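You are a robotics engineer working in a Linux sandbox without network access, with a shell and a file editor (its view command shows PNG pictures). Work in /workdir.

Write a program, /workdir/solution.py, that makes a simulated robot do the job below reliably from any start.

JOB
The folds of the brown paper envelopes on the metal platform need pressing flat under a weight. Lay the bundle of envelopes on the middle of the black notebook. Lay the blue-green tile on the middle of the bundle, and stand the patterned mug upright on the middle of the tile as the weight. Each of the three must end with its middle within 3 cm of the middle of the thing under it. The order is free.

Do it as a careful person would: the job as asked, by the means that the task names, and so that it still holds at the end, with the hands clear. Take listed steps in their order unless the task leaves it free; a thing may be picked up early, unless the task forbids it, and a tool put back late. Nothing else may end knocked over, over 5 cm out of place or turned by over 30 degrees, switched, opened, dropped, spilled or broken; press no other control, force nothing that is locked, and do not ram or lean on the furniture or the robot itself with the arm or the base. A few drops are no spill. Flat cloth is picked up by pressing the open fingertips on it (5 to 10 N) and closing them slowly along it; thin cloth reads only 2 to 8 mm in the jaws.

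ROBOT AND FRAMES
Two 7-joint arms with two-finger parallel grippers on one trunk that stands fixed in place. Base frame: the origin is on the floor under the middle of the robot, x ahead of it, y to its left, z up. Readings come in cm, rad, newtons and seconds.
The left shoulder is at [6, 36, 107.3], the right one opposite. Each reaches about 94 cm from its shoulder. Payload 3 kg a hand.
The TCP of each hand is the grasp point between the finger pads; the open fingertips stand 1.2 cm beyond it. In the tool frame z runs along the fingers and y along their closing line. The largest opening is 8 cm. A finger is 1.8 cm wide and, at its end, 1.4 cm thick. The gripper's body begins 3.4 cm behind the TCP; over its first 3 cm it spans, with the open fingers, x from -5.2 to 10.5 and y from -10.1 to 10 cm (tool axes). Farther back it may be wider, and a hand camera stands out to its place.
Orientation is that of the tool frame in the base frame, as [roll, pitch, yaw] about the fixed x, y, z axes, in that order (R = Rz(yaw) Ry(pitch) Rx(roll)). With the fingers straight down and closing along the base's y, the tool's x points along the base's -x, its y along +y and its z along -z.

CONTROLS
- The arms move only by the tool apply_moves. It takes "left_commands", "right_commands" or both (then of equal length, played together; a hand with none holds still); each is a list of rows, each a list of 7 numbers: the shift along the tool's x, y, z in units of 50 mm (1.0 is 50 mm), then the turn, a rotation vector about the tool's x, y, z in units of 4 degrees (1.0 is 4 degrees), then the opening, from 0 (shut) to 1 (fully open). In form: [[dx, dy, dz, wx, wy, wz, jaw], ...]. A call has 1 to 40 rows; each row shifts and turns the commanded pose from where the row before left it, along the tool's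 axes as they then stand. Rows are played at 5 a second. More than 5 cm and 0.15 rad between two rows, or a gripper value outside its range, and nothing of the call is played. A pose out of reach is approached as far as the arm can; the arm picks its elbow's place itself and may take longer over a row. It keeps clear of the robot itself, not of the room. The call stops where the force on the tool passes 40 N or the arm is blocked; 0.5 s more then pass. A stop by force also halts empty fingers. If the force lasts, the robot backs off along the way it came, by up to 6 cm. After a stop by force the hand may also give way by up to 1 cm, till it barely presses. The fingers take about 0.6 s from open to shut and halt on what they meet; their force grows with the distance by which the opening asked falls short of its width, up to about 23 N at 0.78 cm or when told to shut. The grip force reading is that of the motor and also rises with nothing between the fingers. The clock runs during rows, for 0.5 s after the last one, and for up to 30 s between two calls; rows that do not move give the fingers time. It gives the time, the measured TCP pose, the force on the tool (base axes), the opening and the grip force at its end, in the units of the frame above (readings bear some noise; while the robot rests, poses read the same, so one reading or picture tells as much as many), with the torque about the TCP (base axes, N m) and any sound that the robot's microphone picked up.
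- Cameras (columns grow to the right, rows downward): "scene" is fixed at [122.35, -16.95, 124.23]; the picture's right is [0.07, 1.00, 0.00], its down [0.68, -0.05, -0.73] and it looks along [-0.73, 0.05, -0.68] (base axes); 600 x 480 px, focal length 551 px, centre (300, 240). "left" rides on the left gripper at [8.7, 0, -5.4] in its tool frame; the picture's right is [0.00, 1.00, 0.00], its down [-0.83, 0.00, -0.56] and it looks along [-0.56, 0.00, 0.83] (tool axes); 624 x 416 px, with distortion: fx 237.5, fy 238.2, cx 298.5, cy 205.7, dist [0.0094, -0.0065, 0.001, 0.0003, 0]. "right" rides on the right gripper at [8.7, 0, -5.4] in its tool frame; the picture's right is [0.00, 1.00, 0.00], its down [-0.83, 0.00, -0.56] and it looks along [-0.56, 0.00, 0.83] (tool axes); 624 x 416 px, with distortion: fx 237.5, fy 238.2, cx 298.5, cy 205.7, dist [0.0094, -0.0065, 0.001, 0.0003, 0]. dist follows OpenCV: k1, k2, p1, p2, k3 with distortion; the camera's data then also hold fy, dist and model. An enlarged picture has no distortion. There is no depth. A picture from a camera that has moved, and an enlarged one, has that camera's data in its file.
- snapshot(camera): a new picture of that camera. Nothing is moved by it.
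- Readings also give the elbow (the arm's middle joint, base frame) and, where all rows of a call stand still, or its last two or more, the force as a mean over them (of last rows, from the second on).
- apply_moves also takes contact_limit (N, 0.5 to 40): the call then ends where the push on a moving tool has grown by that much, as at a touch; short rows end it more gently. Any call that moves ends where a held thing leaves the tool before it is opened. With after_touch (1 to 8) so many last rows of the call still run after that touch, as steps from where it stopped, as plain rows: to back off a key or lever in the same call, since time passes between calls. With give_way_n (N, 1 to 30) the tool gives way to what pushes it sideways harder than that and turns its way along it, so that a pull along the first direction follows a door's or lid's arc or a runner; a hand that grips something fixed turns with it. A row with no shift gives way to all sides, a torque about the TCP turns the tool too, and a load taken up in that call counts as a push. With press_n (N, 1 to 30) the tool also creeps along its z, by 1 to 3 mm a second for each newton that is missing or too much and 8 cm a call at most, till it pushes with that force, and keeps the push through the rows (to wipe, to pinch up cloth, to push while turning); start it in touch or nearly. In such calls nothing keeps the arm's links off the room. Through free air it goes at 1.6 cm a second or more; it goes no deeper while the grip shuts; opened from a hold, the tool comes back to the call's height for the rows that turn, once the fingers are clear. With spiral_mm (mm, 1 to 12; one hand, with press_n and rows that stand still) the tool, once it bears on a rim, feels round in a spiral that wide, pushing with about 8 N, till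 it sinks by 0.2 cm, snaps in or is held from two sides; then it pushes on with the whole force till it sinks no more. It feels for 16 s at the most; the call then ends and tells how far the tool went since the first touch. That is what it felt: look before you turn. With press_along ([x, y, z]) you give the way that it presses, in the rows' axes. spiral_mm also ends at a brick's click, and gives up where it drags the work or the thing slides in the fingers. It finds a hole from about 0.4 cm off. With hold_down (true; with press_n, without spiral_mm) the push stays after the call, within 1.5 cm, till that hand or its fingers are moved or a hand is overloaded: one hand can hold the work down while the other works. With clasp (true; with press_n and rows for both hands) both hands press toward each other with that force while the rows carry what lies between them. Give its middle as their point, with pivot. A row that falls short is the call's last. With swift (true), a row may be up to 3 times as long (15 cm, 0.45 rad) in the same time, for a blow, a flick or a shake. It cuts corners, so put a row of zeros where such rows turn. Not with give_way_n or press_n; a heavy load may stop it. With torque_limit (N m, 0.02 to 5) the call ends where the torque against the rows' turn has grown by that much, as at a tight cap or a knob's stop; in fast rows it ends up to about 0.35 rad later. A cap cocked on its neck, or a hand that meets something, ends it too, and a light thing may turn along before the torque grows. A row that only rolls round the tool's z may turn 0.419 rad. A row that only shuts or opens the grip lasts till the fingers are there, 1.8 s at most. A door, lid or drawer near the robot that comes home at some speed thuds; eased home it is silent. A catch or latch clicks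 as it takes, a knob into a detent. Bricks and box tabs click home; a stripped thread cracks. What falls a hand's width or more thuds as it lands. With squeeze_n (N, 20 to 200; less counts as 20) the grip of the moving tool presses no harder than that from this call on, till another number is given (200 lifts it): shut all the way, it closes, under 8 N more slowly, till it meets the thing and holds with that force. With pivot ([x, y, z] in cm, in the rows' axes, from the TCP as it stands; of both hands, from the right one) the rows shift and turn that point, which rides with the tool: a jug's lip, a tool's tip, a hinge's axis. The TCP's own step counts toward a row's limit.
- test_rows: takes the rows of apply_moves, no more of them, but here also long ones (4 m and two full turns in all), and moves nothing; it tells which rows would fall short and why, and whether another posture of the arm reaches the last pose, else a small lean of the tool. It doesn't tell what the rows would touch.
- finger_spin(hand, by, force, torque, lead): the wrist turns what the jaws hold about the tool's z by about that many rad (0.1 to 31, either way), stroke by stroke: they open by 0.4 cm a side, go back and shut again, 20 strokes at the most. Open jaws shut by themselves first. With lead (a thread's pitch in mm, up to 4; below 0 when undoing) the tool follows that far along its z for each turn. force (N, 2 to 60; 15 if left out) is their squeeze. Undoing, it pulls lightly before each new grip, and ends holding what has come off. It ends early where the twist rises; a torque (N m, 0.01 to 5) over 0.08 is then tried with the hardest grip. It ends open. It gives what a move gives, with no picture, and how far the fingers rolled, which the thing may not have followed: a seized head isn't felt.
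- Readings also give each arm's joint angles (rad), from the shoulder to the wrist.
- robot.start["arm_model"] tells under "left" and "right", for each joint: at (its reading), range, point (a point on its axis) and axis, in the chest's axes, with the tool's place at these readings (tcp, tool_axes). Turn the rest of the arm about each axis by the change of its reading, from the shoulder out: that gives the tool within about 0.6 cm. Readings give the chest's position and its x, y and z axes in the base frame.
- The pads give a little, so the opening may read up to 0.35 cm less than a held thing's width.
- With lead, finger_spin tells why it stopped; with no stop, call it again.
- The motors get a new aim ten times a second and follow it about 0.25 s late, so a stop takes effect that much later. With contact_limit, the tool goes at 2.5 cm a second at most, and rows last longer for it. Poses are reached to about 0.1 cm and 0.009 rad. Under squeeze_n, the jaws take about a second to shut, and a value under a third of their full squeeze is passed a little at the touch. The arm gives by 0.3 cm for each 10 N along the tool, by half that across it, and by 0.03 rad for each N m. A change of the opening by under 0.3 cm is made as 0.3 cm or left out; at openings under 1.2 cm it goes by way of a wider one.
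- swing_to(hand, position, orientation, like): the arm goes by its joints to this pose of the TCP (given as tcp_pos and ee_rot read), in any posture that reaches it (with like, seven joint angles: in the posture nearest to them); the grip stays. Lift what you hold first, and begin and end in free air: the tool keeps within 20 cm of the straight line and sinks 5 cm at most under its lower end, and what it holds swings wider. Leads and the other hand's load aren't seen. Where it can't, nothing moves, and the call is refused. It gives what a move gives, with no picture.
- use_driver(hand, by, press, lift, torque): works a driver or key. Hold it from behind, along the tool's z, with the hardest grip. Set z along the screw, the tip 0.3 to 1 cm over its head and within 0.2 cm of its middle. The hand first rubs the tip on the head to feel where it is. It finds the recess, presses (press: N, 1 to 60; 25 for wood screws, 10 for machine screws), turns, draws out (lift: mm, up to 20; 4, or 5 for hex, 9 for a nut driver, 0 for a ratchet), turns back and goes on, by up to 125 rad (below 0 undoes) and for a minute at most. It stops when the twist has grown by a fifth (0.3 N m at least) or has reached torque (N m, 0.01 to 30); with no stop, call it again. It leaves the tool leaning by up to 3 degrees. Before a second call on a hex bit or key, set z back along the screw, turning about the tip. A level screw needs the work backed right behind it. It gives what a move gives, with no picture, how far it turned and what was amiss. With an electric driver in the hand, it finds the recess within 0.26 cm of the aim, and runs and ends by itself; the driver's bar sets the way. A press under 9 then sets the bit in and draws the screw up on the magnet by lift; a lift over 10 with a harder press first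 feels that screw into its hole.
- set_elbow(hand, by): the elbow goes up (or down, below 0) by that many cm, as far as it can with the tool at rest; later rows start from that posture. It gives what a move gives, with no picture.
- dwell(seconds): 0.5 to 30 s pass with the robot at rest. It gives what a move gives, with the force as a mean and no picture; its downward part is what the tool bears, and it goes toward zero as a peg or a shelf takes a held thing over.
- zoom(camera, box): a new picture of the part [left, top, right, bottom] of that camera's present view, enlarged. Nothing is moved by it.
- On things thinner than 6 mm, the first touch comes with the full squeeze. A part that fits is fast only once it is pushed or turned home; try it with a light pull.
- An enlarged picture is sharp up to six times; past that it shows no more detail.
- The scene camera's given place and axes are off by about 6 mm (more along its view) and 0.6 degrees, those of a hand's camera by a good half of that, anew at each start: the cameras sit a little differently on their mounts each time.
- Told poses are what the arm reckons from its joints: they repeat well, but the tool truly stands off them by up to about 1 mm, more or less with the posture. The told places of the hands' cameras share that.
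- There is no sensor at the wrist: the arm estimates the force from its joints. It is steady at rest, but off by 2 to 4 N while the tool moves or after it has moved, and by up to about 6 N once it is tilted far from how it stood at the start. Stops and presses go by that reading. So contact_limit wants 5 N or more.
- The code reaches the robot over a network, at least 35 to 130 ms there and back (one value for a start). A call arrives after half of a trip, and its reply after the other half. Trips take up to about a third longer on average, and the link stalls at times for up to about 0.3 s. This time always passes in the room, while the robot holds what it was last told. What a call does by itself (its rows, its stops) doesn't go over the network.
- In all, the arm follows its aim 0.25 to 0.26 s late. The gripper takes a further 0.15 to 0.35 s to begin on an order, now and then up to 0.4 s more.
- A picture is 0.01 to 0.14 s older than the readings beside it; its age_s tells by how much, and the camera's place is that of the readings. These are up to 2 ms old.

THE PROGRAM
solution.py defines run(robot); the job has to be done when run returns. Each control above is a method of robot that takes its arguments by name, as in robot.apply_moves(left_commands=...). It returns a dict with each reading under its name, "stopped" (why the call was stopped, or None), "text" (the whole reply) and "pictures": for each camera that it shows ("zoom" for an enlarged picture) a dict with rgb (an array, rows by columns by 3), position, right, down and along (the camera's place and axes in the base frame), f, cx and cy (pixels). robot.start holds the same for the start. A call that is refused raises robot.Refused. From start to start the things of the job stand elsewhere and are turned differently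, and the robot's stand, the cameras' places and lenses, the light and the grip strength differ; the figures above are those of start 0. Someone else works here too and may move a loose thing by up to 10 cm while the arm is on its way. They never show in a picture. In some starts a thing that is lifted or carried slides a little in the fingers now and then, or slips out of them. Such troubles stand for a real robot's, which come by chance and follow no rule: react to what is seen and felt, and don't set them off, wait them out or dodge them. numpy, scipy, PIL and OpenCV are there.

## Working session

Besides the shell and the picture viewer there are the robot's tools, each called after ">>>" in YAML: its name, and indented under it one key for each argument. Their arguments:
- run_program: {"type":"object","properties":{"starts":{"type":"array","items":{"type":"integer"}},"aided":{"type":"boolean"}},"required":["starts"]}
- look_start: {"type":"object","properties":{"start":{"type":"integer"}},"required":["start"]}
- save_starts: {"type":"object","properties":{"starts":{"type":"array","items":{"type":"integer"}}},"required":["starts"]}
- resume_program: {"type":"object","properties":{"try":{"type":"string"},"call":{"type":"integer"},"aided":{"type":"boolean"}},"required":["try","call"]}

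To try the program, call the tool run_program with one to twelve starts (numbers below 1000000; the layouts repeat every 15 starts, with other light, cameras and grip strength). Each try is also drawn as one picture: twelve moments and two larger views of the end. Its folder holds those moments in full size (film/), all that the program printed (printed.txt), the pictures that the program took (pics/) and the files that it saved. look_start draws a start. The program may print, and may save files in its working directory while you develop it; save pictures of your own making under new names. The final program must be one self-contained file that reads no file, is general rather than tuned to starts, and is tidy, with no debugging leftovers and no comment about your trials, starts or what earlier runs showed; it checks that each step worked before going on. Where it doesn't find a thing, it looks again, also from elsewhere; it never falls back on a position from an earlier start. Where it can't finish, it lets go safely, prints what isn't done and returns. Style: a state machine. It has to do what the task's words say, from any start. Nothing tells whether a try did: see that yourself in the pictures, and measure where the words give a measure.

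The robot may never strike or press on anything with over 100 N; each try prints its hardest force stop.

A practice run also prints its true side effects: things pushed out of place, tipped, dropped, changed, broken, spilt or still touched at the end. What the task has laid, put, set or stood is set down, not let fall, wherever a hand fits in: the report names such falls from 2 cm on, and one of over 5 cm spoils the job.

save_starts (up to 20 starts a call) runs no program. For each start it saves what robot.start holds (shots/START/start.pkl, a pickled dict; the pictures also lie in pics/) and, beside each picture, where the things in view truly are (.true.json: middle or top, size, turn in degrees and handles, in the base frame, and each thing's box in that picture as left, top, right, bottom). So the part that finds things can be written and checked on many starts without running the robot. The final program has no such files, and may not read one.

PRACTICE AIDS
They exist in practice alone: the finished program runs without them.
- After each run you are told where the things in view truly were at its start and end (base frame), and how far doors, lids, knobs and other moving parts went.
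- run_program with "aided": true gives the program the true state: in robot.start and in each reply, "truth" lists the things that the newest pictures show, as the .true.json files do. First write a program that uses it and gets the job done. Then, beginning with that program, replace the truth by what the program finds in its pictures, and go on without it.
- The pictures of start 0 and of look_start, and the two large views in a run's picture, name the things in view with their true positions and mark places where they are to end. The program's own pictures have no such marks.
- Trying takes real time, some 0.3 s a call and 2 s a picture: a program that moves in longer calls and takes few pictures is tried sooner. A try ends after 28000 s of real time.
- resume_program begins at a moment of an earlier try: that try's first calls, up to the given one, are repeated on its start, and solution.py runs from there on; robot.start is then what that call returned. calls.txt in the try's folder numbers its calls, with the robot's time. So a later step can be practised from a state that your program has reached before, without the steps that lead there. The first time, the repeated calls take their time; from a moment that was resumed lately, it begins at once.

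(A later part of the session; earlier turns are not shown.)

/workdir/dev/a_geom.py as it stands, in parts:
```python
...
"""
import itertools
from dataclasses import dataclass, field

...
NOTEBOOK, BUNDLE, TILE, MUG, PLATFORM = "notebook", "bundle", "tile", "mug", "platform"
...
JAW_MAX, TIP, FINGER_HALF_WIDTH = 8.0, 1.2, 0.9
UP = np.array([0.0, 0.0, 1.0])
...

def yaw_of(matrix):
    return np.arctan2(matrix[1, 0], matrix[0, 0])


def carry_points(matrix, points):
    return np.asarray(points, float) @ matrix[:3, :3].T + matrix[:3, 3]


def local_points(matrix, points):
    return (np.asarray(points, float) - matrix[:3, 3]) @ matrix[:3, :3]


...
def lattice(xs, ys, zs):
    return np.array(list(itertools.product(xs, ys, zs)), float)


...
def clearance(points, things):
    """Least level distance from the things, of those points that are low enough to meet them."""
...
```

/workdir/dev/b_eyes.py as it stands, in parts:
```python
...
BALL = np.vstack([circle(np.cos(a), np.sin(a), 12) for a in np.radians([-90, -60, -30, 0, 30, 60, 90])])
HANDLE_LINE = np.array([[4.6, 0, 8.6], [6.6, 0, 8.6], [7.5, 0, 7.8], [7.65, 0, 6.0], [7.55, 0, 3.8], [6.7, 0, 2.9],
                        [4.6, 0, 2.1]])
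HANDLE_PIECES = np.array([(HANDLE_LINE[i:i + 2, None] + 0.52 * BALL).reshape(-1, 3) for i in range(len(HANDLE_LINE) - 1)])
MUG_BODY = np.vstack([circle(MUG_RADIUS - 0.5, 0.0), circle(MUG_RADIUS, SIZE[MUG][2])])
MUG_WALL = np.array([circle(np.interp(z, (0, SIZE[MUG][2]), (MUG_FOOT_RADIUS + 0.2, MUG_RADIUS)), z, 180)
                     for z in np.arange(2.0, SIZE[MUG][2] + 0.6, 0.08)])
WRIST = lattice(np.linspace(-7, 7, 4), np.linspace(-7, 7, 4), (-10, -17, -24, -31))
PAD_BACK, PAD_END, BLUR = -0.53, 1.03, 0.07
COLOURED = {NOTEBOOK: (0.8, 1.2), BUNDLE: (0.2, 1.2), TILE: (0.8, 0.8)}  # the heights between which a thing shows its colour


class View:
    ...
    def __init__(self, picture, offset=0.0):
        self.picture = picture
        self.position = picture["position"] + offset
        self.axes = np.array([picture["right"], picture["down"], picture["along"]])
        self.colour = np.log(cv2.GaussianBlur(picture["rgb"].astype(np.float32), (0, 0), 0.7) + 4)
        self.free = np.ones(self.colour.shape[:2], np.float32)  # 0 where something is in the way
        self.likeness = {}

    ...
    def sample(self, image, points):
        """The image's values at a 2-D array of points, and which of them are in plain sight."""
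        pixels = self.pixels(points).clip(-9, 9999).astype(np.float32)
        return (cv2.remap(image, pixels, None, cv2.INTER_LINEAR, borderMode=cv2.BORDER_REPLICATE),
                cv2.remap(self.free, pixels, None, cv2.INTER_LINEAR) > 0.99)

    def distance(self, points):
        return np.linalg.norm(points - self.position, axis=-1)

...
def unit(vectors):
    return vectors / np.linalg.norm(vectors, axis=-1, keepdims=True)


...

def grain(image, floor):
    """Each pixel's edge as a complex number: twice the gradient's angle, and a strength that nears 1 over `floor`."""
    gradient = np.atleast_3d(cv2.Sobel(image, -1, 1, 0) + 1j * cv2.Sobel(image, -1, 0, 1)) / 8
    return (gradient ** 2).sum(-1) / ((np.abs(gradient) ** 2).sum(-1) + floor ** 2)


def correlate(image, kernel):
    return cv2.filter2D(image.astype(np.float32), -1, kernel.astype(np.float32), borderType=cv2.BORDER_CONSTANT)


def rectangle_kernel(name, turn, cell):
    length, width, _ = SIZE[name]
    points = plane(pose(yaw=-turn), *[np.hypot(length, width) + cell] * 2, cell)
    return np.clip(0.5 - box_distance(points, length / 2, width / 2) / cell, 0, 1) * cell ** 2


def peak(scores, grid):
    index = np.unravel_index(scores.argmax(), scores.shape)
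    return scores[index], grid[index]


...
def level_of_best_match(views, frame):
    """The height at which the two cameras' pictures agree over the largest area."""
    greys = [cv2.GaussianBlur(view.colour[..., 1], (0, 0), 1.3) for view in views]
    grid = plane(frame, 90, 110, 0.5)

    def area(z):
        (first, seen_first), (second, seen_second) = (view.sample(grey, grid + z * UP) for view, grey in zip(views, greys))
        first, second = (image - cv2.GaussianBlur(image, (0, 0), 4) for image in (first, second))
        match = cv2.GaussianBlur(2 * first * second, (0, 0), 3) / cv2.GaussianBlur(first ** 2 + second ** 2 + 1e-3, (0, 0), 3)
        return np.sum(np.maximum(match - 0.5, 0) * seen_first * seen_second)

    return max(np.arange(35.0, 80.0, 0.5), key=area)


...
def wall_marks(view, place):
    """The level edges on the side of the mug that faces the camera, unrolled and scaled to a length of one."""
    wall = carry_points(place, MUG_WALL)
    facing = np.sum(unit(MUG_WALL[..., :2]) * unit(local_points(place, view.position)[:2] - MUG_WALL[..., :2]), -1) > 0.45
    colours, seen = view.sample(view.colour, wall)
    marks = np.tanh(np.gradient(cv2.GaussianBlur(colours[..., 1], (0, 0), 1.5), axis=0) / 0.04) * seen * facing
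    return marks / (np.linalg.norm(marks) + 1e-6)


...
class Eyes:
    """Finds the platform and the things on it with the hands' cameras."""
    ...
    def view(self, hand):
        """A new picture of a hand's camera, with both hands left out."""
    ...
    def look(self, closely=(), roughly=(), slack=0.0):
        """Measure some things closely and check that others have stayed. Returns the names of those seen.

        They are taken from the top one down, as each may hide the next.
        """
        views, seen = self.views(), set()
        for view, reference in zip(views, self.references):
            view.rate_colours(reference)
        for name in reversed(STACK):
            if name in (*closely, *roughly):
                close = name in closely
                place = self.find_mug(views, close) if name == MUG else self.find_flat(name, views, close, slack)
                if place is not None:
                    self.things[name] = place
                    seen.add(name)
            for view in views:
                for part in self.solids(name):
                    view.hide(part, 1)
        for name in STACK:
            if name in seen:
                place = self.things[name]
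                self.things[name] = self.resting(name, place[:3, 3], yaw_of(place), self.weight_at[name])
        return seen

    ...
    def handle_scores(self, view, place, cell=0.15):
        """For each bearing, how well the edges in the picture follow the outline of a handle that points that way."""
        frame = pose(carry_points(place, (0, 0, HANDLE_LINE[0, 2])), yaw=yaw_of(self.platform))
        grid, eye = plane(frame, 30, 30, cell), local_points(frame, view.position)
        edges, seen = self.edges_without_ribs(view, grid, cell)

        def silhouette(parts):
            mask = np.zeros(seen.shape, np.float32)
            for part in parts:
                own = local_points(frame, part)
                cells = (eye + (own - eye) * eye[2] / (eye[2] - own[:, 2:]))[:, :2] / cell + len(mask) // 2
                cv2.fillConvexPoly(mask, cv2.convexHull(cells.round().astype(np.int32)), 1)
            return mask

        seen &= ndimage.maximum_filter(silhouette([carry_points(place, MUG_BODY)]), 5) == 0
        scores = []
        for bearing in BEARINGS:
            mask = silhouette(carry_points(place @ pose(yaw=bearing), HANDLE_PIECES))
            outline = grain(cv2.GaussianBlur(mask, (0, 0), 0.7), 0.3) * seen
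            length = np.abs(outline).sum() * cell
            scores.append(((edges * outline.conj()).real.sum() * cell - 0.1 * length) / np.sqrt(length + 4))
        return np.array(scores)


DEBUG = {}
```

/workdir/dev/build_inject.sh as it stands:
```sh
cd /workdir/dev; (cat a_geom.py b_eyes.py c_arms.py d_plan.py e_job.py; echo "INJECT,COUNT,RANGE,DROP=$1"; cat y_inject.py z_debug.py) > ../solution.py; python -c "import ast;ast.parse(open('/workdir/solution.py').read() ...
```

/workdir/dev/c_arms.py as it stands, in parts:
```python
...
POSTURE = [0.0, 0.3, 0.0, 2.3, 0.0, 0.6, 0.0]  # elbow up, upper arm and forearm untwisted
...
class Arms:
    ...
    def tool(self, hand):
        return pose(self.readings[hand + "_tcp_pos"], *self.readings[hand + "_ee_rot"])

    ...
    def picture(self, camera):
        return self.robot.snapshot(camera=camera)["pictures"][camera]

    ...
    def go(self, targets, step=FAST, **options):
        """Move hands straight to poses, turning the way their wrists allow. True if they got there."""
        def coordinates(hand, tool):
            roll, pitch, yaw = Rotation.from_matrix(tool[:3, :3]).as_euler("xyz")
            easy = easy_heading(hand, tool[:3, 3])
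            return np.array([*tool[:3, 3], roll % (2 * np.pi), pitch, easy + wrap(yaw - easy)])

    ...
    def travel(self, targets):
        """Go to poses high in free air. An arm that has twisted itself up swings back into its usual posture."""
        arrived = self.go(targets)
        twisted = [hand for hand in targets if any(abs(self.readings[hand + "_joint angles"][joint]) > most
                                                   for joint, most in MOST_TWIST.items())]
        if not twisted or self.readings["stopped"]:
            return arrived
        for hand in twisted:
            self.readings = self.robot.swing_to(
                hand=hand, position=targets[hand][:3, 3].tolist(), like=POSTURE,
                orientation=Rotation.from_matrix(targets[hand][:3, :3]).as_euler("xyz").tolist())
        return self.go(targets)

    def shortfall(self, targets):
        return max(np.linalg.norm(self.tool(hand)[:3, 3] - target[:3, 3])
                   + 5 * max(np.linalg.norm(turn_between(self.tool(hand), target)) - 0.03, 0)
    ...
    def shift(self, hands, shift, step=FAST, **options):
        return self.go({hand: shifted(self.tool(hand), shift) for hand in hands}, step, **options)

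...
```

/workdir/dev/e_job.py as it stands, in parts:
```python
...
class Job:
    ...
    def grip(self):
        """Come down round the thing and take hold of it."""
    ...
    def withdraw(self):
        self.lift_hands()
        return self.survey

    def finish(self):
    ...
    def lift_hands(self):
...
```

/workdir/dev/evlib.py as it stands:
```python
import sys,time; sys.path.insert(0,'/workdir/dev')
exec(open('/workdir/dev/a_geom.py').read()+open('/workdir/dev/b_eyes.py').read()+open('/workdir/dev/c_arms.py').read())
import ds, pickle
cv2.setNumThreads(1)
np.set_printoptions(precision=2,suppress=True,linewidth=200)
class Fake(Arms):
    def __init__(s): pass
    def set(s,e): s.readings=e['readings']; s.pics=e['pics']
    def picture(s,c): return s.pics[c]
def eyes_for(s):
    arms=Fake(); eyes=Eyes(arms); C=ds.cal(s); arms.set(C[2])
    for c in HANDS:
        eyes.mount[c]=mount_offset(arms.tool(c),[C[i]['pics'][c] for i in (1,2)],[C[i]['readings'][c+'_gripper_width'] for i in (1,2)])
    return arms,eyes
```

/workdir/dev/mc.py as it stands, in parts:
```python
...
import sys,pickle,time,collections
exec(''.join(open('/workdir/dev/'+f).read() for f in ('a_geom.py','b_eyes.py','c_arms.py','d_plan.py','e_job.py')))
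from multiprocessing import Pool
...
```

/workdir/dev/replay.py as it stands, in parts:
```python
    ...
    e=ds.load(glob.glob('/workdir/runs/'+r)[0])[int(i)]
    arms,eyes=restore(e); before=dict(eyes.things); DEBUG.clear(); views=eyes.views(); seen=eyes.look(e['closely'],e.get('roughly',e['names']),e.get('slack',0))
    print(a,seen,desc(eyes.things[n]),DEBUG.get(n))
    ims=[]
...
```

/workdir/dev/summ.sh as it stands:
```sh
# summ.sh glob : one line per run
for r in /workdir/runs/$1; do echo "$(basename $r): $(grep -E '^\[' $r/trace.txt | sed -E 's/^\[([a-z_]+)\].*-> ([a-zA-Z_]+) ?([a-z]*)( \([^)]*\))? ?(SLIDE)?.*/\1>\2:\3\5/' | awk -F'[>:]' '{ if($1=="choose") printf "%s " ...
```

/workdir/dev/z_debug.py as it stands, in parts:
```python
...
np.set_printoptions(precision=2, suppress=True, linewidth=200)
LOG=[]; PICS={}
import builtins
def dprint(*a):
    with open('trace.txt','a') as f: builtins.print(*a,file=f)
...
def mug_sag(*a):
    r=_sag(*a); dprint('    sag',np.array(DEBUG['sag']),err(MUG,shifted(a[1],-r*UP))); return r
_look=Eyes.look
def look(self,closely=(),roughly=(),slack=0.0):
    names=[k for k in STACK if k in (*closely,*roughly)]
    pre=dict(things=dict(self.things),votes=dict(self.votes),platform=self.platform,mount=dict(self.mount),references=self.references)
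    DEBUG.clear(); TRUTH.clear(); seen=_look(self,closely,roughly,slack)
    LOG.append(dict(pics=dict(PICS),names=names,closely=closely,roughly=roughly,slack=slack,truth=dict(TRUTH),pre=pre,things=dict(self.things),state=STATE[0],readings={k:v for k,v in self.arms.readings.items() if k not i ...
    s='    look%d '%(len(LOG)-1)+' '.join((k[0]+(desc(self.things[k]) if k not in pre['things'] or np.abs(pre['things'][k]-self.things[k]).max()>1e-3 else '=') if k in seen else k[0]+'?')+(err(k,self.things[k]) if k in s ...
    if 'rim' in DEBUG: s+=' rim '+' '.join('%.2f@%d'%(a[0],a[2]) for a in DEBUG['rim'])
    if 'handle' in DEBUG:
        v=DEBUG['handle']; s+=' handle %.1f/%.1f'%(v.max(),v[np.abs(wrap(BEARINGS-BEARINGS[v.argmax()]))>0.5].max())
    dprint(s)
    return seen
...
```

```bash
cd /workdir/dev; awk '/look27/,/look40/' ../runs/025_start4/trace.txt | grep -vE '^    look' | cut -c1-200; awk '/look7 /,/\[release/' ../runs/025_start4/trace.txt | head -24 | cut -c1-220
```

```text
[approach] t=188 cpu=1.0 -> grip
      r [69.38, -25.66, 59.67] F[0.1, 0.7, 1.2] w7.99   
      r [69.29, -25.47, 59.38] F[-1.0, 0.9, 0.7] w7.99   
      r [69.4, -25.67, 58.06] F[-0.6, 1.4, 2.3] w7.99  stopped in row 12 (right hand): TOUCH 
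      r [69.37, -25.5, 58.08] F[-1.1, 1.6, 2.4] w7.99   
      r [69.36, -25.51, 58.08] F[-0.2, 0.7, 1.7] w7.46   
[grip] t=196 cpu=0.0 -> carry
      r [69.34, -25.55, 62.28] F[-0.3, 2.0, -0.2] w7.46   
      r [65.47, -21.23, 62.21] F[-1.2, 0.9, 1.1] w6.27  stopped in row 7 (right hand): the held thing left the tool 
[carry] t=201 cpu=0.2 -> set_down
[set_down] t=201 cpu=0.0 -> release
[release] t=203 cpu=0.0 -> withdraw
[withdraw] t=207 cpu=0.0 -> survey
[survey] t=212 cpu=0.6 -> choose
[choose] t=212 cpu=0.6 -> approach tile ('right',) carry goal(43.8 3.3 59.5 y21 t0) score 7.7 (66.3 -22.4 58.1 y-138 t0)
[approach] t=225 cpu=1.1 -> grip
      r [66.35, -22.46, 59.65] F[-0.9, 1.8, 0.9] w7.99   
      r [66.42, -22.35, 59.41] F[-1.6, 2.5, 1.8] w7.99   
      r [66.44, -22.46, 58.06] F[0.3, 2.1, 1.4] w7.99  stopped in row 12 (right hand): TOUCH 
      r [66.32, -22.38, 58.06] F[0.7, 2.1, 0.8] w7.99   
      r [66.31, -22.38, 58.07] F[1.0, 2.8, 0.8] w7.46   
[grip] t=233 cpu=0.0 -> carry
      r [66.27, -22.37, 62.24] F[0.2, 1.5, 1.0] w6.27  stopped in row 9 (right hand): the held thing left the tool 
[carry] t=236 cpu=0.0 -> set_down
[set_down] t=236 cpu=0.0 -> release
[release] t=238 cpu=0.0 -> withdraw
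[withdraw] t=242 cpu=0.0 -> survey
[survey] t=247 cpu=0.5 -> choose
[choose] t=247 cpu=0.5 -> approach tile ('right',) carry goal(43.9 3.3 59.5 y22 t0) score 7.4 (66.1 -22.5 58.3 y-137 t10)
[approach] t=260 cpu=1.0 -> grip
      r [66.26, -22.54, 59.86] F[1.2, 1.0, 1.3] w7.99   
      r [66.28, -22.67, 59.55] F[1.6, 0.5, 0.7] w7.99   
      r [66.25, -22.54, 58.21] F[1.3, 2.4, 0.8] w7.99  stopped in row 12 (right hand): TOUCH 
      r [66.26, -22.54, 58.21] F[1.2, 2.5, 0.9] w7.99   
      r [66.25, -22.53, 58.21] F[0.6, 1.6, 2.4] w7.46   
[grip] t=269 cpu=0.0 -> carry
      r [66.27, -22.6, 61.48] F[0.9, 3.1, -1.1] w6.27  stopped in row 8 (right hand): the held thing left the tool 
[carry] t=271 cpu=0.0 -> set_down
[set_down] t=271 cpu=0.0 -> release
[release] t=273 cpu=0.0 -> withdraw
[withdraw] t=277 cpu=0.0 -> survey
[survey] t=282 cpu=0.5 -> choose
[choose] t=282 cpu=0.5 -> approach tile ('right',) carry goal(43.8 3.3 59.5 y22 t0) score 7.0 (65.9 -22.8 58.4 y-137 t20)
    look7 b= m? rim 0.00@52 0.00@70
[approach] t=64 cpu=1.2 -> grip
      l [64.01, 4.27, 60.33] F[1.1, 1.4, -3.4] w2.97 | r [56.54, -20.76, 60.33] F[-0.6, 0.8, 0.9] w2.97 sq 0.5 span 26.12  
      l [64.08, 4.4, 60.09] F[1.7, 1.3, -1.8] w2.97 | r [56.42, -20.72, 60.13] F[-0.3, 1.1, 0.7] w2.97 sq 0.4 span 26.26  
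      l [64.09, 4.45, 58.12] F[1.5, 0.7, -2.0] w2.97 | r [56.61, -20.73, 58.17] F[-1.4, 2.3, 1.3] w2.97 sq -0.4 span 26.27 stopped in row 16 (right hand): TOUCH 
      l [64.07, 4.28, 58.21] F[1.1, 0.9, -3.5] w2.97 | r [56.52, -20.71, 58.2] F[-1.7, 2.6, 1.6] w2.97 sq -0.4 span 26.11  
      l [64.04, 3.49, 58.17] F[0.4, 3.2, -2.8] w2.97 | r [56.46, -19.92, 58.2] F[-1.5, 0.7, -0.3] w2.97 sq 1.5 span 24.61  
      l [64.2, 3.36, 58.2] F[5.4, 11.6, -2.9] w3.00 | r [56.63, -19.83, 58.18] F[-5.8, -7.1, 1.6] w3.04 sq 10.6 span 24.39  
[grip] t=74 cpu=0.0 -> carry
      l [64.18, 3.42, 60.81] F[4.4, 11.2, -3.2] w3.04 | r [56.58, -19.73, 60.71] F[-3.5, -7.6, -1.9] w3.04 sq 10.2 span 24.37  
    look8 n= m? rim 0.00@52 0.00@69
      l [61.27, 4.59, 60.94] F[8.7, 10.5, -2.0] w3.04 | r [49.8, -16.81, 60.75] F[-8.0, -8.0, -0.6] w3.04 sq 12.1 span 24.28  
    look9 n= m? rim 0.00@50 0.00@62
      l [58.27, 5.61, 61.0] F[8.0, 9.1, -3.2] w3.04 | r [43.39, -13.58, 60.61] F[-7.0, -6.2, -1.0] w3.04 sq 10.6 span 24.29  
[carry] t=80 cpu=0.6 -> set_down
      l [58.31, 5.65, 59.69] F[1.4, 2.9, -4.6] w2.97 | r [43.34, -13.63, 59.4] F[-0.7, 0.7, 0.2] w2.97 sq 1.5 span 24.41 stopped in row 11 (right hand): TOUCH 
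[set_down] t=83 cpu=0.0 -> release
[release] t=84 cpu=0.0 -> withdraw
```

```bash
cd /workdir/dev; python - <<'E'
import re
def sub(f,a,b,n=1):
    s=open(f).read(); assert s.count(a)==n,(f,a,s.count(a)); open(f,'w').write(s.replace(a,b))
s=open('b_eyes.py').read()
s=''.join(l for l in s.splitlines(True) if 'DEBUG' not in l).rstrip('\n')+'\n'
open('b_eyes.py','w').write(s)
sub('z_debug.py','LOG=[]; PICS={}','LOG=[]; PICS={}; DEBUG={}')
sub('z_debug.py',"dprint('    sag',np.array(DEBUG['sag']),","dprint('    sag',r,")
sub('z_debug.py',"""    if 'handle' in DEBUG:
        v=DEBUG['handle'];""","""    if MUG in closely and self.votes:
        v=sum(self.votes.values());""")
sub('z_debug.py','_look=Eyes.look\n',"""_sm=Eyes.search_mug
def search_mug(self,view,before):
    r=_sm(self,view,before); DEBUG.setdefault('rim',[]).append((r[0],r[1],view.distance(r[1]))); return r
Eyes.search_mug=search_mug
_look=Eyes.look
""")
sub('c_arms.py','''        for hand in twisted:
            self.readings = self.robot.swing_to(
                hand=hand, position=targets[hand][:3, 3].tolist(), like=POSTURE,
                orientation=Rotation.from_matrix(targets[hand][:3, :3]).as_euler("xyz").tolist())
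        return self.go(targets)
''','''        for hand in twisted:
            target = targets[hand]
            self.shift([hand], (target[2, 3] - self.tool(hand)[2, 3]) * UP)
            with contextlib.suppress(self.robot.Refused):
                self.readings = self.robot.swing_to(hand=hand, position=target[:3, 3].tolist(),
                                                    orientation=angles_of(target).tolist(), like=POSTURE)
        return self.go(targets)
''')
sub('c_arms.py','roll, pitch, yaw = Rotation.from_matrix(tool[:3, :3]).as_euler("xyz")','roll, pitch, yaw = angles_of(tool)')
sub('a_geom.py','import itertools\n','import contextlib\nimport itertools\n')
sub('a_geom.py','''def yaw_of(matrix):''','''def angles_of(matrix):
    return Rotation.from_matrix(matrix[:3, :3]).as_euler("xyz")


def yaw_of(matrix):''')
sub('e_job.py','''        self.lift_hands()
        return self.survey
''','''        self.lift_hands()
        return self.find_platform if self.eyes.platform is None else self.survey
''')
E
cat a_geom.py b_eyes.py c_arms.py d_plan.py e_job.py > /workdir/tmp/final.py; awk 'length>118 {print FILENAME":"FNR": "length": "$0}' a_geom.py b_eyes.py c_arms.py d_plan.py e_job.py; python -m pyflakes /workdir/tmp/final.py; python -m pycodestyle --max-line-length=120 /workdir/tmp/final.py 2>&1 | head
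```

```text
b_eyes.py:13: 122: HANDLE_PIECES = np.array([(HANDLE_LINE[i:i + 2, None] + 0.52 * BALL).reshape(-1, 3) for i in range(len(HANDLE_LINE) - 1)])
b_eyes.py:19: 125: COLOURED = {NOTEBOOK: (0.8, 1.2), BUNDLE: (0.2, 1.2), TILE: (0.8, 0.8)}  # the heights between which a thing shows its colour
b_eyes.py:39: 123:         x, y = x * gain + 2 * p1 * x * y + p2 * (square + 2 * x * x), y * gain + 2 * p2 * x * y + p1 * (square + 2 * y * y)
b_eyes.py:40: 124:         return np.stack([self.picture["cx"] + self.picture["f"] * x, self.picture["cy"] + self.picture["fy"] * y], -1) - 0.5
b_eyes.py:174: 123:         (first, seen_first), (second, seen_second) = (view.sample(grey, grid + z * UP) for view, grey in zip(views, greys))
b_eyes.py:176: 126:         match = cv2.GaussianBlur(2 * first * second, (0, 0), 3) / cv2.GaussianBlur(first ** 2 + second ** 2 + 1e-3, (0, 0), 3)
b_eyes.py:193: 127:         score, middle = peak(correlate(np.maximum(across - 0.3, 0), rectangle_kernel(PLATFORM, yaw, 4 * cell)), grid[::4, ::4])
b_eyes.py:202: 122:     facing = np.sum(unit(MUG_WALL[..., :2]) * unit(local_points(place, view.position)[:2] - MUG_WALL[..., :2]), -1) > 0.45
d_plan.py:80: 125:     spots = [(0, 0)] + [(x * (length / 2 - 3.0), y * (width / 2 - 1.3)) for x, y in lattice((-1, 0, 1), (-1, 1), [0])[:, :2]]
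d_plan.py:131: 122:                 room = min(room, clearance(spots, self.others) if spots[:, 2].min() > self.platform[2, 3] - 0.05 else 0.0)
d_plan.py:155: 120:             room = min(clearance(carry_points(goal, self.body), self.others), clearance(goal[None, :3, 3], self.others))
d_plan.py:196: 136:             tips = carry_points(self.place @ next(iter(grip.around.values())), lattice([0], (-1, 1), [0]) * grip.opening / 2 + TIP * UP)
python3.13: No module named pycodestyle
python3.13: No module named pyflakes
```

```bash
cd /workdir/dev; python - <<'E'
def sub(f,a,b,n=1):
    s=open(f).read(); assert s.count(a)==n,(f,a,s.count(a)); open(f,'w').write(s.replace(a,b))
f='b_eyes.py'
sub(f,'''HANDLE_LINE = np.array([[4.6, 0, 8.6], [6.6, 0, 8.6], [7.5, 0, 7.8], [7.65, 0, 6.0], [7.55, 0, 3.8], [6.7, 0, 2.9],
                        [4.6, 0, 2.1]])
HANDLE_PIECES = np.array([(HANDLE_LINE[i:i + 2, None] + 0.52 * BALL).reshape(-1, 3) for i in range(len(HANDLE_LINE) - 1)])
''','''HANDLE_LINE = np.array([[4.6, 0, 8.6], [6.6, 0, 8.6], [7.5, 0, 7.8], [7.65, 0, 6.0],
                        [7.55, 0, 3.8], [6.7, 0, 2.9], [4.6, 0, 2.1]])
HANDLE_PIECES = np.array([np.vstack([start + 0.52 * BALL, end + 0.52 * BALL])
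                          for start, end in zip(HANDLE_LINE, HANDLE_LINE[1:])])
''')
sub(f,'''PAD_BACK, PAD_END, BLUR = -0.53, 1.03, 0.07
COLOURED = {NOTEBOOK: (0.8, 1.2), BUNDLE: (0.2, 1.2), TILE: (0.8, 0.8)}  # the heights between which a thing shows its colour
''','''PAD_BACK, PAD_END, BLUR = -0.53, 1.03, 0.07
# The heights between which a flat thing shows its colour.
COLOURED = {NOTEBOOK: (0.8, 1.2), BUNDLE: (0.2, 1.2), TILE: (0.8, 0.8)}
''')
sub(f,'''        x, y = x * gain + 2 * p1 * x * y + p2 * (square + 2 * x * x), y * gain + 2 * p2 * x * y + p1 * (square + 2 * y * y)
        return np.stack([self.picture["cx"] + self.picture["f"] * x, self.picture["cy"] + self.picture["fy"] * y], -1) - 0.5
''','''        column = self.picture["f"] * (x * gain + 2 * p1 * x * y + p2 * (square + 2 * x * x))
        row = self.picture["fy"] * (y * gain + 2 * p2 * x * y + p1 * (square + 2 * y * y))
        return np.stack([self.picture["cx"] + column, self.picture["cy"] + row], -1) - 0.5
''')
sub(f,'''    greys = [cv2.GaussianBlur(view.colour[..., 1], (0, 0), 1.3) for view in views]
''','''    greys = [blur(view.colour[..., 1], 1.3) for view in views]
''')
sub(f,'''        (first, seen_first), (second, seen_second) = (view.sample(grey, grid + z * UP) for view, grey in zip(views, greys))
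        first, second = (image - cv2.GaussianBlur(image, (0, 0), 4) for image in (first, second))
        match = cv2.GaussianBlur(2 * first * second, (0, 0), 3) / cv2.GaussianBlur(first ** 2 + second ** 2 + 1e-3, (0, 0), 3)
        return np.sum(np.maximum(match - 0.5, 0) * seen_first * seen_second)
''','''        images, seen = zip(*(view.sample(grey, grid + z * UP) for view, grey in zip(views, greys)))
        first, second = (image - blur(image, 4) for image in images)
        match = blur(2 * first * second, 3) / blur(first ** 2 + second ** 2 + 1e-3, 3)
        return np.sum(np.maximum(match - 0.5, 0) * seen[0] * seen[1])
''')
sub(f,'''        score, middle = peak(correlate(np.maximum(across - 0.3, 0), rectangle_kernel(PLATFORM, yaw, 4 * cell)), grid[::4, ::4])
''','''        scores = correlate(np.maximum(across - 0.3, 0), rectangle_kernel(PLATFORM, yaw, 4 * cell))
        score, middle = peak(scores, grid[::4, ::4])
''')
sub(f,'''    wall = carry_points(place, MUG_WALL)
    facing = np.sum(unit(MUG_WALL[..., :2]) * unit(local_points(place, view.position)[:2] - MUG_WALL[..., :2]), -1) > 0.45
    colours, seen = view.sample(view.colour, wall)
    marks = np.tanh(np.gradient(cv2.GaussianBlur(colours[..., 1], (0, 0), 1.5), axis=0) / 0.04) * seen * facing
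''','''    wall, eye = MUG_WALL[..., :2], local_points(place, view.position)[:2]
    facing = np.sum(unit(wall) * unit(eye - wall), -1) > 0.45
    colours, seen = view.sample(view.colour, carry_points(place, MUG_WALL))
    marks = np.tanh(np.gradient(blur(colours[..., 1], 1.5), axis=0) / 0.04) * seen * facing
''')
sub(f,'np.log(cv2.GaussianBlur(picture["rgb"].astype(np.float32), (0, 0), 0.7) + 4)','np.log(blur(picture["rgb"].astype(np.float32), 0.7) + 4)')
sub(f,'grain(cv2.GaussianBlur(mask, (0, 0), 0.7), 0.3)','grain(blur(mask, 0.7), 0.3)')
sub(f,'''def grain(image, floor):''','''def blur(image, sigma):
    return cv2.GaussianBlur(image, (0, 0), sigma)


def grain(image, floor):''')
sub(f,'''        """Measure some things closely and check that others have stayed. Returns the names of those seen.

        They are taken from the top one down, as each may hide the next.
''','''        """Measure some things closely and check that others have stayed. Returns the names of those seen.

        They are taken from the top one down, as each may hide the next. A flat thing counts as moved
        only if it is seen farther than `slack` from its last place.
''')
f='d_plan.py'
sub(f,'''    spots = [(0, 0)] + [(x * (length / 2 - 3.0), y * (width / 2 - 1.3)) for x, y in lattice((-1, 0, 1), (-1, 1), [0])[:, :2]]
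''','''    spots = [(0, 0)] + [(x * (length / 2 - 3.0), y * (width / 2 - 1.3)) for x in (-1, 0, 1) for y in (-1, 1)]
''')
sub(f,'''                room = min(room, clearance(spots, self.others) if spots[:, 2].min() > self.platform[2, 3] - 0.05 else 0.0)
''','''                if spots[:, 2].min() < self.platform[2, 3] - 0.05:
                    return -np.inf
                room = min(room, clearance(spots, self.others))
''')
sub(f,'''            room = min(clearance(carry_points(goal, self.body), self.others), clearance(goal[None, :3, 3], self.others))
''','''            room = clearance(carry_points(goal, [*self.body, (0, 0, 0)]), self.others)
''')
sub(f,'''            tips = carry_points(self.place @ next(iter(grip.around.values())), lattice([0], (-1, 1), [0]) * grip.opening / 2 + TIP * UP)
''','''            tool, = grip.around.values()
            tips = carry_points(self.place @ tool, [(0, side * grip.opening / 2, TIP) for side in (1, -1)])
''')
E
cat a_geom.py b_eyes.py c_arms.py d_plan.py e_job.py > /workdir/tmp/final.py; awk 'length>117 {print FILENAME":"FNR": "length": "$0}' a_geom.py b_eyes.py c_arms.py d_plan.py e_job.py
python - <<'E'
import ast,re,collections
s=open('/workdir/tmp/final.py').read(); t=ast.parse(s)
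names=[n.name for n in ast.walk(t) if isinstance(n,(ast.FunctionDef,ast.ClassDef))]
for n in t.body:
    if isinstance(n,ast.Assign):
        for x in ast.walk(n.targets[0]):
            if isinstance(x,ast.Name): names.append(x.id)
print([n for n in names if len(re.findall(r'\b'+n+r'\b',s))<2]); print(len(s.splitlines()))
E
grep -n -B3 -A1 '^# ------' /workdir/tmp/final.py
```

```text
b_eyes.py:105: 118:     """Each pixel's edge as a complex number: twice the gradient's angle, and a strength that nears 1 over `floor`."""
b_eyes.py:449: 118:         """For each bearing, how well the edges in the picture follow the outline of a handle that points that way."""
['__post_init__']
1410
31-UP = np.array([0.0, 0.0, 1.0])
32-
33-
34:# ---------------------------------------------------------------- geometry
35-
--
204-
205-
206-
207:# ---------------------------------------------------------------- seeing
208-
--
672-            scores.append(((edges * outline.conj()).real.sum() * cell - 0.1 * length) / np.sqrt(length + 4))
673-        return np.array(scores)
674-
675:# ---------------------------------------------------------------- arms
676-
--
801-        return self.follow(paths, **options)
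802-
803-
804:# ---------------------------------------------------------------- planning
805-
--
1023-                return Plan(self.name, grip, self.place, goal)
1024-        return None
1025-
1026:# ---------------------------------------------------------------- the job
1027-
```

```bash
cd /workdir/dev; cat > build_final.sh <<'E'
cd /workdir/dev; python - <<'P'
parts=[open(f).read().strip('\n') for f in ('a_geom.py','b_eyes.py','c_arms.py','d_plan.py','e_job.py')]
open('/workdir/solution.py','w').write('\n\n\n'.join(parts)+'\n')
P
python -m py_compile /workdir/solution.py; rm -rf /workdir/__pycache__
E
sh build_inject.sh "TILE,2,(4,14),True"
```

```text
(no output)
```

>>> run_program:
  starts: [8,10,12,13,14,0,2,5]
  aided: true

```text
start 8: the program ran to its end; ended at 277 s after 216 calls; force stops 0; side effects: none; picture: runs/026_start8/film.png
truly, at the start (base frame, cm): bundle of envelopes middle [61.0, -7.2, 57.5], turned 45.0 degrees; notebook middle [43.2, 2.2, 57.5], turned -142.0 degrees; glazed tile middle [73.3, -23.7, 57.2], turned 45.0 degrees; patterned mug middle [38.0, 25.2, 62.1], turned 127.0 degrees
truly, at the end (base frame, cm): bundle of envelopes middle [43.0, 2.5, 58.8], turned 19.0 degrees; notebook middle [43.2, 2.2, 57.5], turned -142.0 degrees; glazed tile middle [43.1, 2.8, 59.9], turned 19.0 degrees; patterned mug middle [42.0, 3.3, 65.6], turned 141.0 degrees
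Done; offsets in cm: bundle 0.7, tile 0.2, mug 1.4

start 10: the program ran to its end; ended at 277 s after 221 calls; force stops 0; side effects: none; picture: runs/026_start10/film.png
truly, at the start (base frame, cm): bundle of envelopes middle [63.0, -6.9, 57.5], turned 45.0 degrees; notebook middle [48.8, 12.6, 57.5], turned -27.0 degrees; glazed tile middle [71.0, -27.5, 57.2], turned 45.0 degrees; patterned mug middle [32.9, 23.1, 62.1], turned 127.0 degrees
truly, at the end (base frame, cm): bundle of envelopes middle [48.7, 12.4, 58.8], turned 43.0 degrees; notebook middle [48.8, 12.6, 57.5], turned -27.0 degrees; glazed tile middle [48.4, 12.2, 59.9], turned 44.0 degrees; patterned mug middle [47.4, 12.5, 65.6], turned 130.0 degrees
Done; offsets in cm: bundle 0.1, tile 0.1, mug 1.2

start 12: the program ran to its end; ended at 319 s after 251 calls; force stops 0; side effects: none; picture: runs/026_start12/film.png
truly, at the start (base frame, cm): bundle of envelopes middle [61.5, -12.8, 57.5], turned 45.0 degrees; notebook middle [50.1, 4.9, 57.5], turned 45.0 degrees; glazed tile middle [74.3, -26.9, 57.2], turned 45.0 degrees; patterned mug middle [36.4, 17.4, 62.1], turned 127.0 degrees; hop-up platform middle [55.1, -5.0, 28.4], turned -60.0 degrees
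truly, at the end (base frame, cm): bundle of envelopes middle [50.2, 4.7, 58.8], turned 34.0 degrees; notebook middle [50.1, 4.9, 57.5], turned 45.0 degrees; glazed tile middle [50.3, 4.5, 59.9], turned 33.0 degrees; patterned mug middle [49.7, 5.1, 65.6], turned 126.0 degrees
Done; offsets in cm: bundle 0.2, tile 0.4, mug 1.1

start 13: the program ran to its end; ended at 176 s after 147 calls; force stops 0; side effects: glazed tile was let fall 3 cm into its place; picture: runs/026_start13/film.png
truly, at the start (base frame, cm): bundle of envelopes middle [58.0, -11.1, 57.5], turned 45.0 degrees; notebook middle [45.3, 16.9, 57.5], turned -60.0 degrees; glazed tile middle [67.0, -23.5, 57.2], turned 45.0 degrees; patterned mug middle [25.8, 23.2, 62.1], turned 127.0 degrees
truly, at the end (base frame, cm): bundle of envelopes middle [45.1, 17.0, 58.8], turned 39.0 degrees; notebook middle [45.3, 16.9, 57.5], turned -60.0 degrees; glazed tile middle [50.7, 8.0, 58.0], turned 34.0 degrees; patterned mug middle [25.8, 23.2, 62.1], turned 127.0 degrees
Stopped: not found: notebook. Not seen in place: tile, mug.

start 14: the program ran to its end; ended at 367 s after 268 calls; force stops 0; side effects: none; picture: runs/026_start14/film.png
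truly, at the start (base frame, cm): bundle of envelopes middle [62.2, -5.4, 57.5], turned 45.0 degrees; notebook middle [44.2, 4.9, 57.5], turned 144.0 degrees; glazed tile middle [67.1, -23.9, 57.2], turned 45.0 degrees; patterned mug middle [30.4, 15.8, 62.1], turned 127.0 degrees
truly, at the end (base frame, cm): bundle of envelopes middle [43.7, 5.3, 58.8], turned 32.0 degrees; notebook middle [44.3, 4.9, 57.5], turned 144.0 degrees; glazed tile middle [43.6, 5.5, 59.9], turned 22.0 degrees; patterned mug middle [42.8, 6.2, 65.6], turned 133.0 degrees
Done; offsets in cm: bundle 0.4, tile 0.2, mug 1.3

start 0: the program ran to its end; ended at 384 s after 283 calls; force stops 0; side effects: none; picture: runs/026_start0/film.png
truly, at the start (base frame, cm): bundle of envelopes middle [64.3, -8.5, 57.5], turned 45.0 degrees; notebook middle [53.7, 8.4, 57.5], turned 45.0 degrees; glazed tile middle [78.7, -24.9, 57.2], turned 45.0 degrees; patterned mug middle [40.2, 21.9, 62.1], turned 127.0 degrees
truly, at the end (base frame, cm): bundle of envelopes middle [52.9, 8.9, 58.8], turned 38.0 degrees; notebook middle [53.5, 8.6, 57.5], turned 45.0 degrees; glazed tile middle [53.0, 8.9, 59.9], turned 37.0 degrees; patterned mug middle [52.5, 9.5, 65.6], turned 128.0 degrees
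Done; offsets in cm: bundle 0.9, tile 0.2, mug 1.2

start 2: the program ran to its end; ended at 268 s after 207 calls; force stops 0; side effects: none; picture: runs/026_start2/film.png
truly, at the start (base frame, cm): bundle of envelopes middle [61.1, -15.5, 57.5], turned 45.0 degrees; notebook middle [50.1, 4.9, 57.5], turned 45.0 degrees; glazed tile middle [70.8, -27.2, 57.2], turned 45.0 degrees; patterned mug middle [39.8, 19.8, 62.1], turned 127.0 degrees
truly, at the end (base frame, cm): bundle of envelopes middle [50.3, 4.8, 58.8], turned 24.0 degrees; notebook middle [50.1, 4.9, 57.5], turned 45.0 degrees; glazed tile middle [49.9, 5.2, 59.9], turned -16.0 degrees; patterned mug middle [49.2, 5.9, 65.6], turned 128.0 degrees
Done; offsets in cm: bundle 0.2, tile 0.7, mug 1.1

start 5: the program ran to its end; ended at 279 s after 213 calls; force stops 0; side effects: none; picture: runs/026_start5/film.png
truly, at the start (base frame, cm): bundle of envelopes middle [62.4, -12.3, 57.5], turned 45.0 degrees; notebook middle [46.6, 8.5, 57.5], turned 45.0 degrees; glazed tile middle [71.8, -21.0, 57.2], turned 45.0 degrees; patterned mug middle [34.5, 22.4, 62.1], turned 127.0 degrees
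truly, at the end (base frame, cm): bundle of envelopes middle [46.4, 8.8, 58.8], turned 34.0 degrees; notebook middle [46.6, 8.5, 57.5], turned 45.0 degrees; glazed tile middle [46.5, 9.1, 59.9], turned 34.0 degrees; patterned mug middle [46.0, 10.2, 65.6], turned 125.0 degrees
Done; offsets in cm: bundle 0.4, tile 0.5, mug 1.5
```

```bash
cd /workdir/dev; export OMP_NUM_THREADS=1; sh summ.sh '026*'; grep -vE '^      [lr] ' ../runs/026_start13/trace.txt | tail -32 | cut -c1-250
```

```text
026_start0: H <bundleSLIDE> <bundle> <tile> <tile> <tile> <tileSLIDE> <tile> <mug> finish  z=56.83
026_start10: H <bundle> <tile> <tile> <tile> <mug> finish  z=56.79
026_start12: H <bundle> A! <bundleSLIDE> <bundle> <tile> <tile> <tile> <mug> finish  z=56.82
026_start13: <bundle> A! H <bundle> <tile> GIVEUP  z=56.83
026_start14: H <bundle> <tile> <tile> <tile> H <mug> <mug> G! <mug> finish  z=56.84
026_start2: H <bundle> <tile> <tile> <tile> <mug> finish  z=56.87
026_start5: H <bundle> <tile> <tile> <tile> <mug> finish  z=56.80
026_start8: <bundle> <tile> H <tile> <tile> <mug> finish  z=56.78
    look15 n= m? rim 0.00@47 0.00@65
    look16 n= m? rim 0.00@44 0.00@59
    look17 n= m? rim 0.00@42 0.00@53
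    look18 n= m? rim 0.00@41 0.00@47
[carry] t=108 cpu=2.1 -> set_down
[set_down] t=112 cpu=0.0 -> release
[release] t=113 cpu=0.0 -> withdraw
[withdraw] t=117 cpu=0.0 -> survey
    look19 n(44.7 16.6 56.8 y33 t0) b(45.1 16.8 58.1 y39 t0) t(67.0 -23.3 56.8 y45 t0) m(26.8 21.6 56.8 y125 t0) rim 0.86@30 0.38@36 handle 4.3/0.4
[survey] t=122 cpu=0.5 -> choose
INJECT 9.630552977494148 (50.4 8.8 59.5 y39 t0)
[choose] t=122 cpu=0.5 -> approach tile ('right',) carry goal(50.4 8.8 59.5 y39 t0) score 7.7 (67.0 -23.3 58.1 y-135 t0)
    look20 t(67.1 -23.5 56.8 y45 t0) m= rim 0.84@49 0.34@21
    look21 t(67.0 -23.5 56.8 y45 t0) m= rim 0.84@49 0.17@10
    look22 t(67.0 -23.5 56.8 y45 t0) m= rim 0.84@49 0.00@75
    look23 t(67.0 -23.5 56.8 y45 t0) m= rim 0.84@49 0.00@75
[approach] t=135 cpu=1.2 -> grip
[grip] t=143 cpu=0.0 -> carry
    look24 b= m= rim 0.84@49 0.01@4
    look25 b= m= rim 0.84@49 0.00@66
    look26 b= m= rim 0.84@49 0.00@58
    look27 b= m= rim 0.84@49 0.00@49
[carry] t=157 cpu=0.9 -> set_down
[set_down] t=157 cpu=0.0 -> release
[release] t=159 cpu=0.0 -> withdraw
[withdraw] t=163 cpu=0.0 -> survey
    look28 n? b(44.7 17.1 58.1 y38 t0) t(50.4 8.1 57.6 y35 t11) m= rim 0.86@30 0.39@35 handle 4.3/0.5
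    look29 n? b(45.0 17.2 58.1 y38 t0) t(50.7 8.1 57.6 y33 t11) m(28.1 22.4 56.8 y125 t0){OFF 1.2 0.8 -0.0 y-2 t0} rim 0.69@26 0.43@32 handle 3.0/0.7
    look30 n? b(44.9 16.9 58.1 y37 t0) t(50.5 8.2 57.6 y34 t12) m(26.9 21.7 56.8 y125 t0) rim 0.83@27 0.49@37 handle 3.5/0.6
    look31 n? b(44.7 17.1 58.1 y39 t0) t(50.5 8.0 57.6 y35 t11) m(26.8 21.6 56.8 y125 t0) rim 0.87@32 0.39@34 handle 5.0/0.7
    look32 n? b(44.8 17.1 58.1 y38 t0) t(50.5 8.1 57.6 y34 t12) m= rim 0.85@30 0.38@36 handle 6.2/0.3
[survey] t=176 cpu=2.4 -> give_up
```

```bash
cd /workdir/dev; export OMP_NUM_THREADS=1; sed -i 's/DEBUG.clear(); views/views/; s/,DEBUG.get(n))/)/' replay.py; python replay.py 026_start13,19,n 026_start13,28,n 026_start13,30,n
```

```text
026_start13,19,n {'notebook', 'tile', 'mug', 'bundle'} (44.7 16.6 56.8 y33)
026_start13,28,n {'tile', 'mug', 'bundle'} (44.7 16.6 56.8 y33)
026_start13,30,n {'tile', 'mug', 'bundle'} (44.7 16.6 56.8 y33)
```

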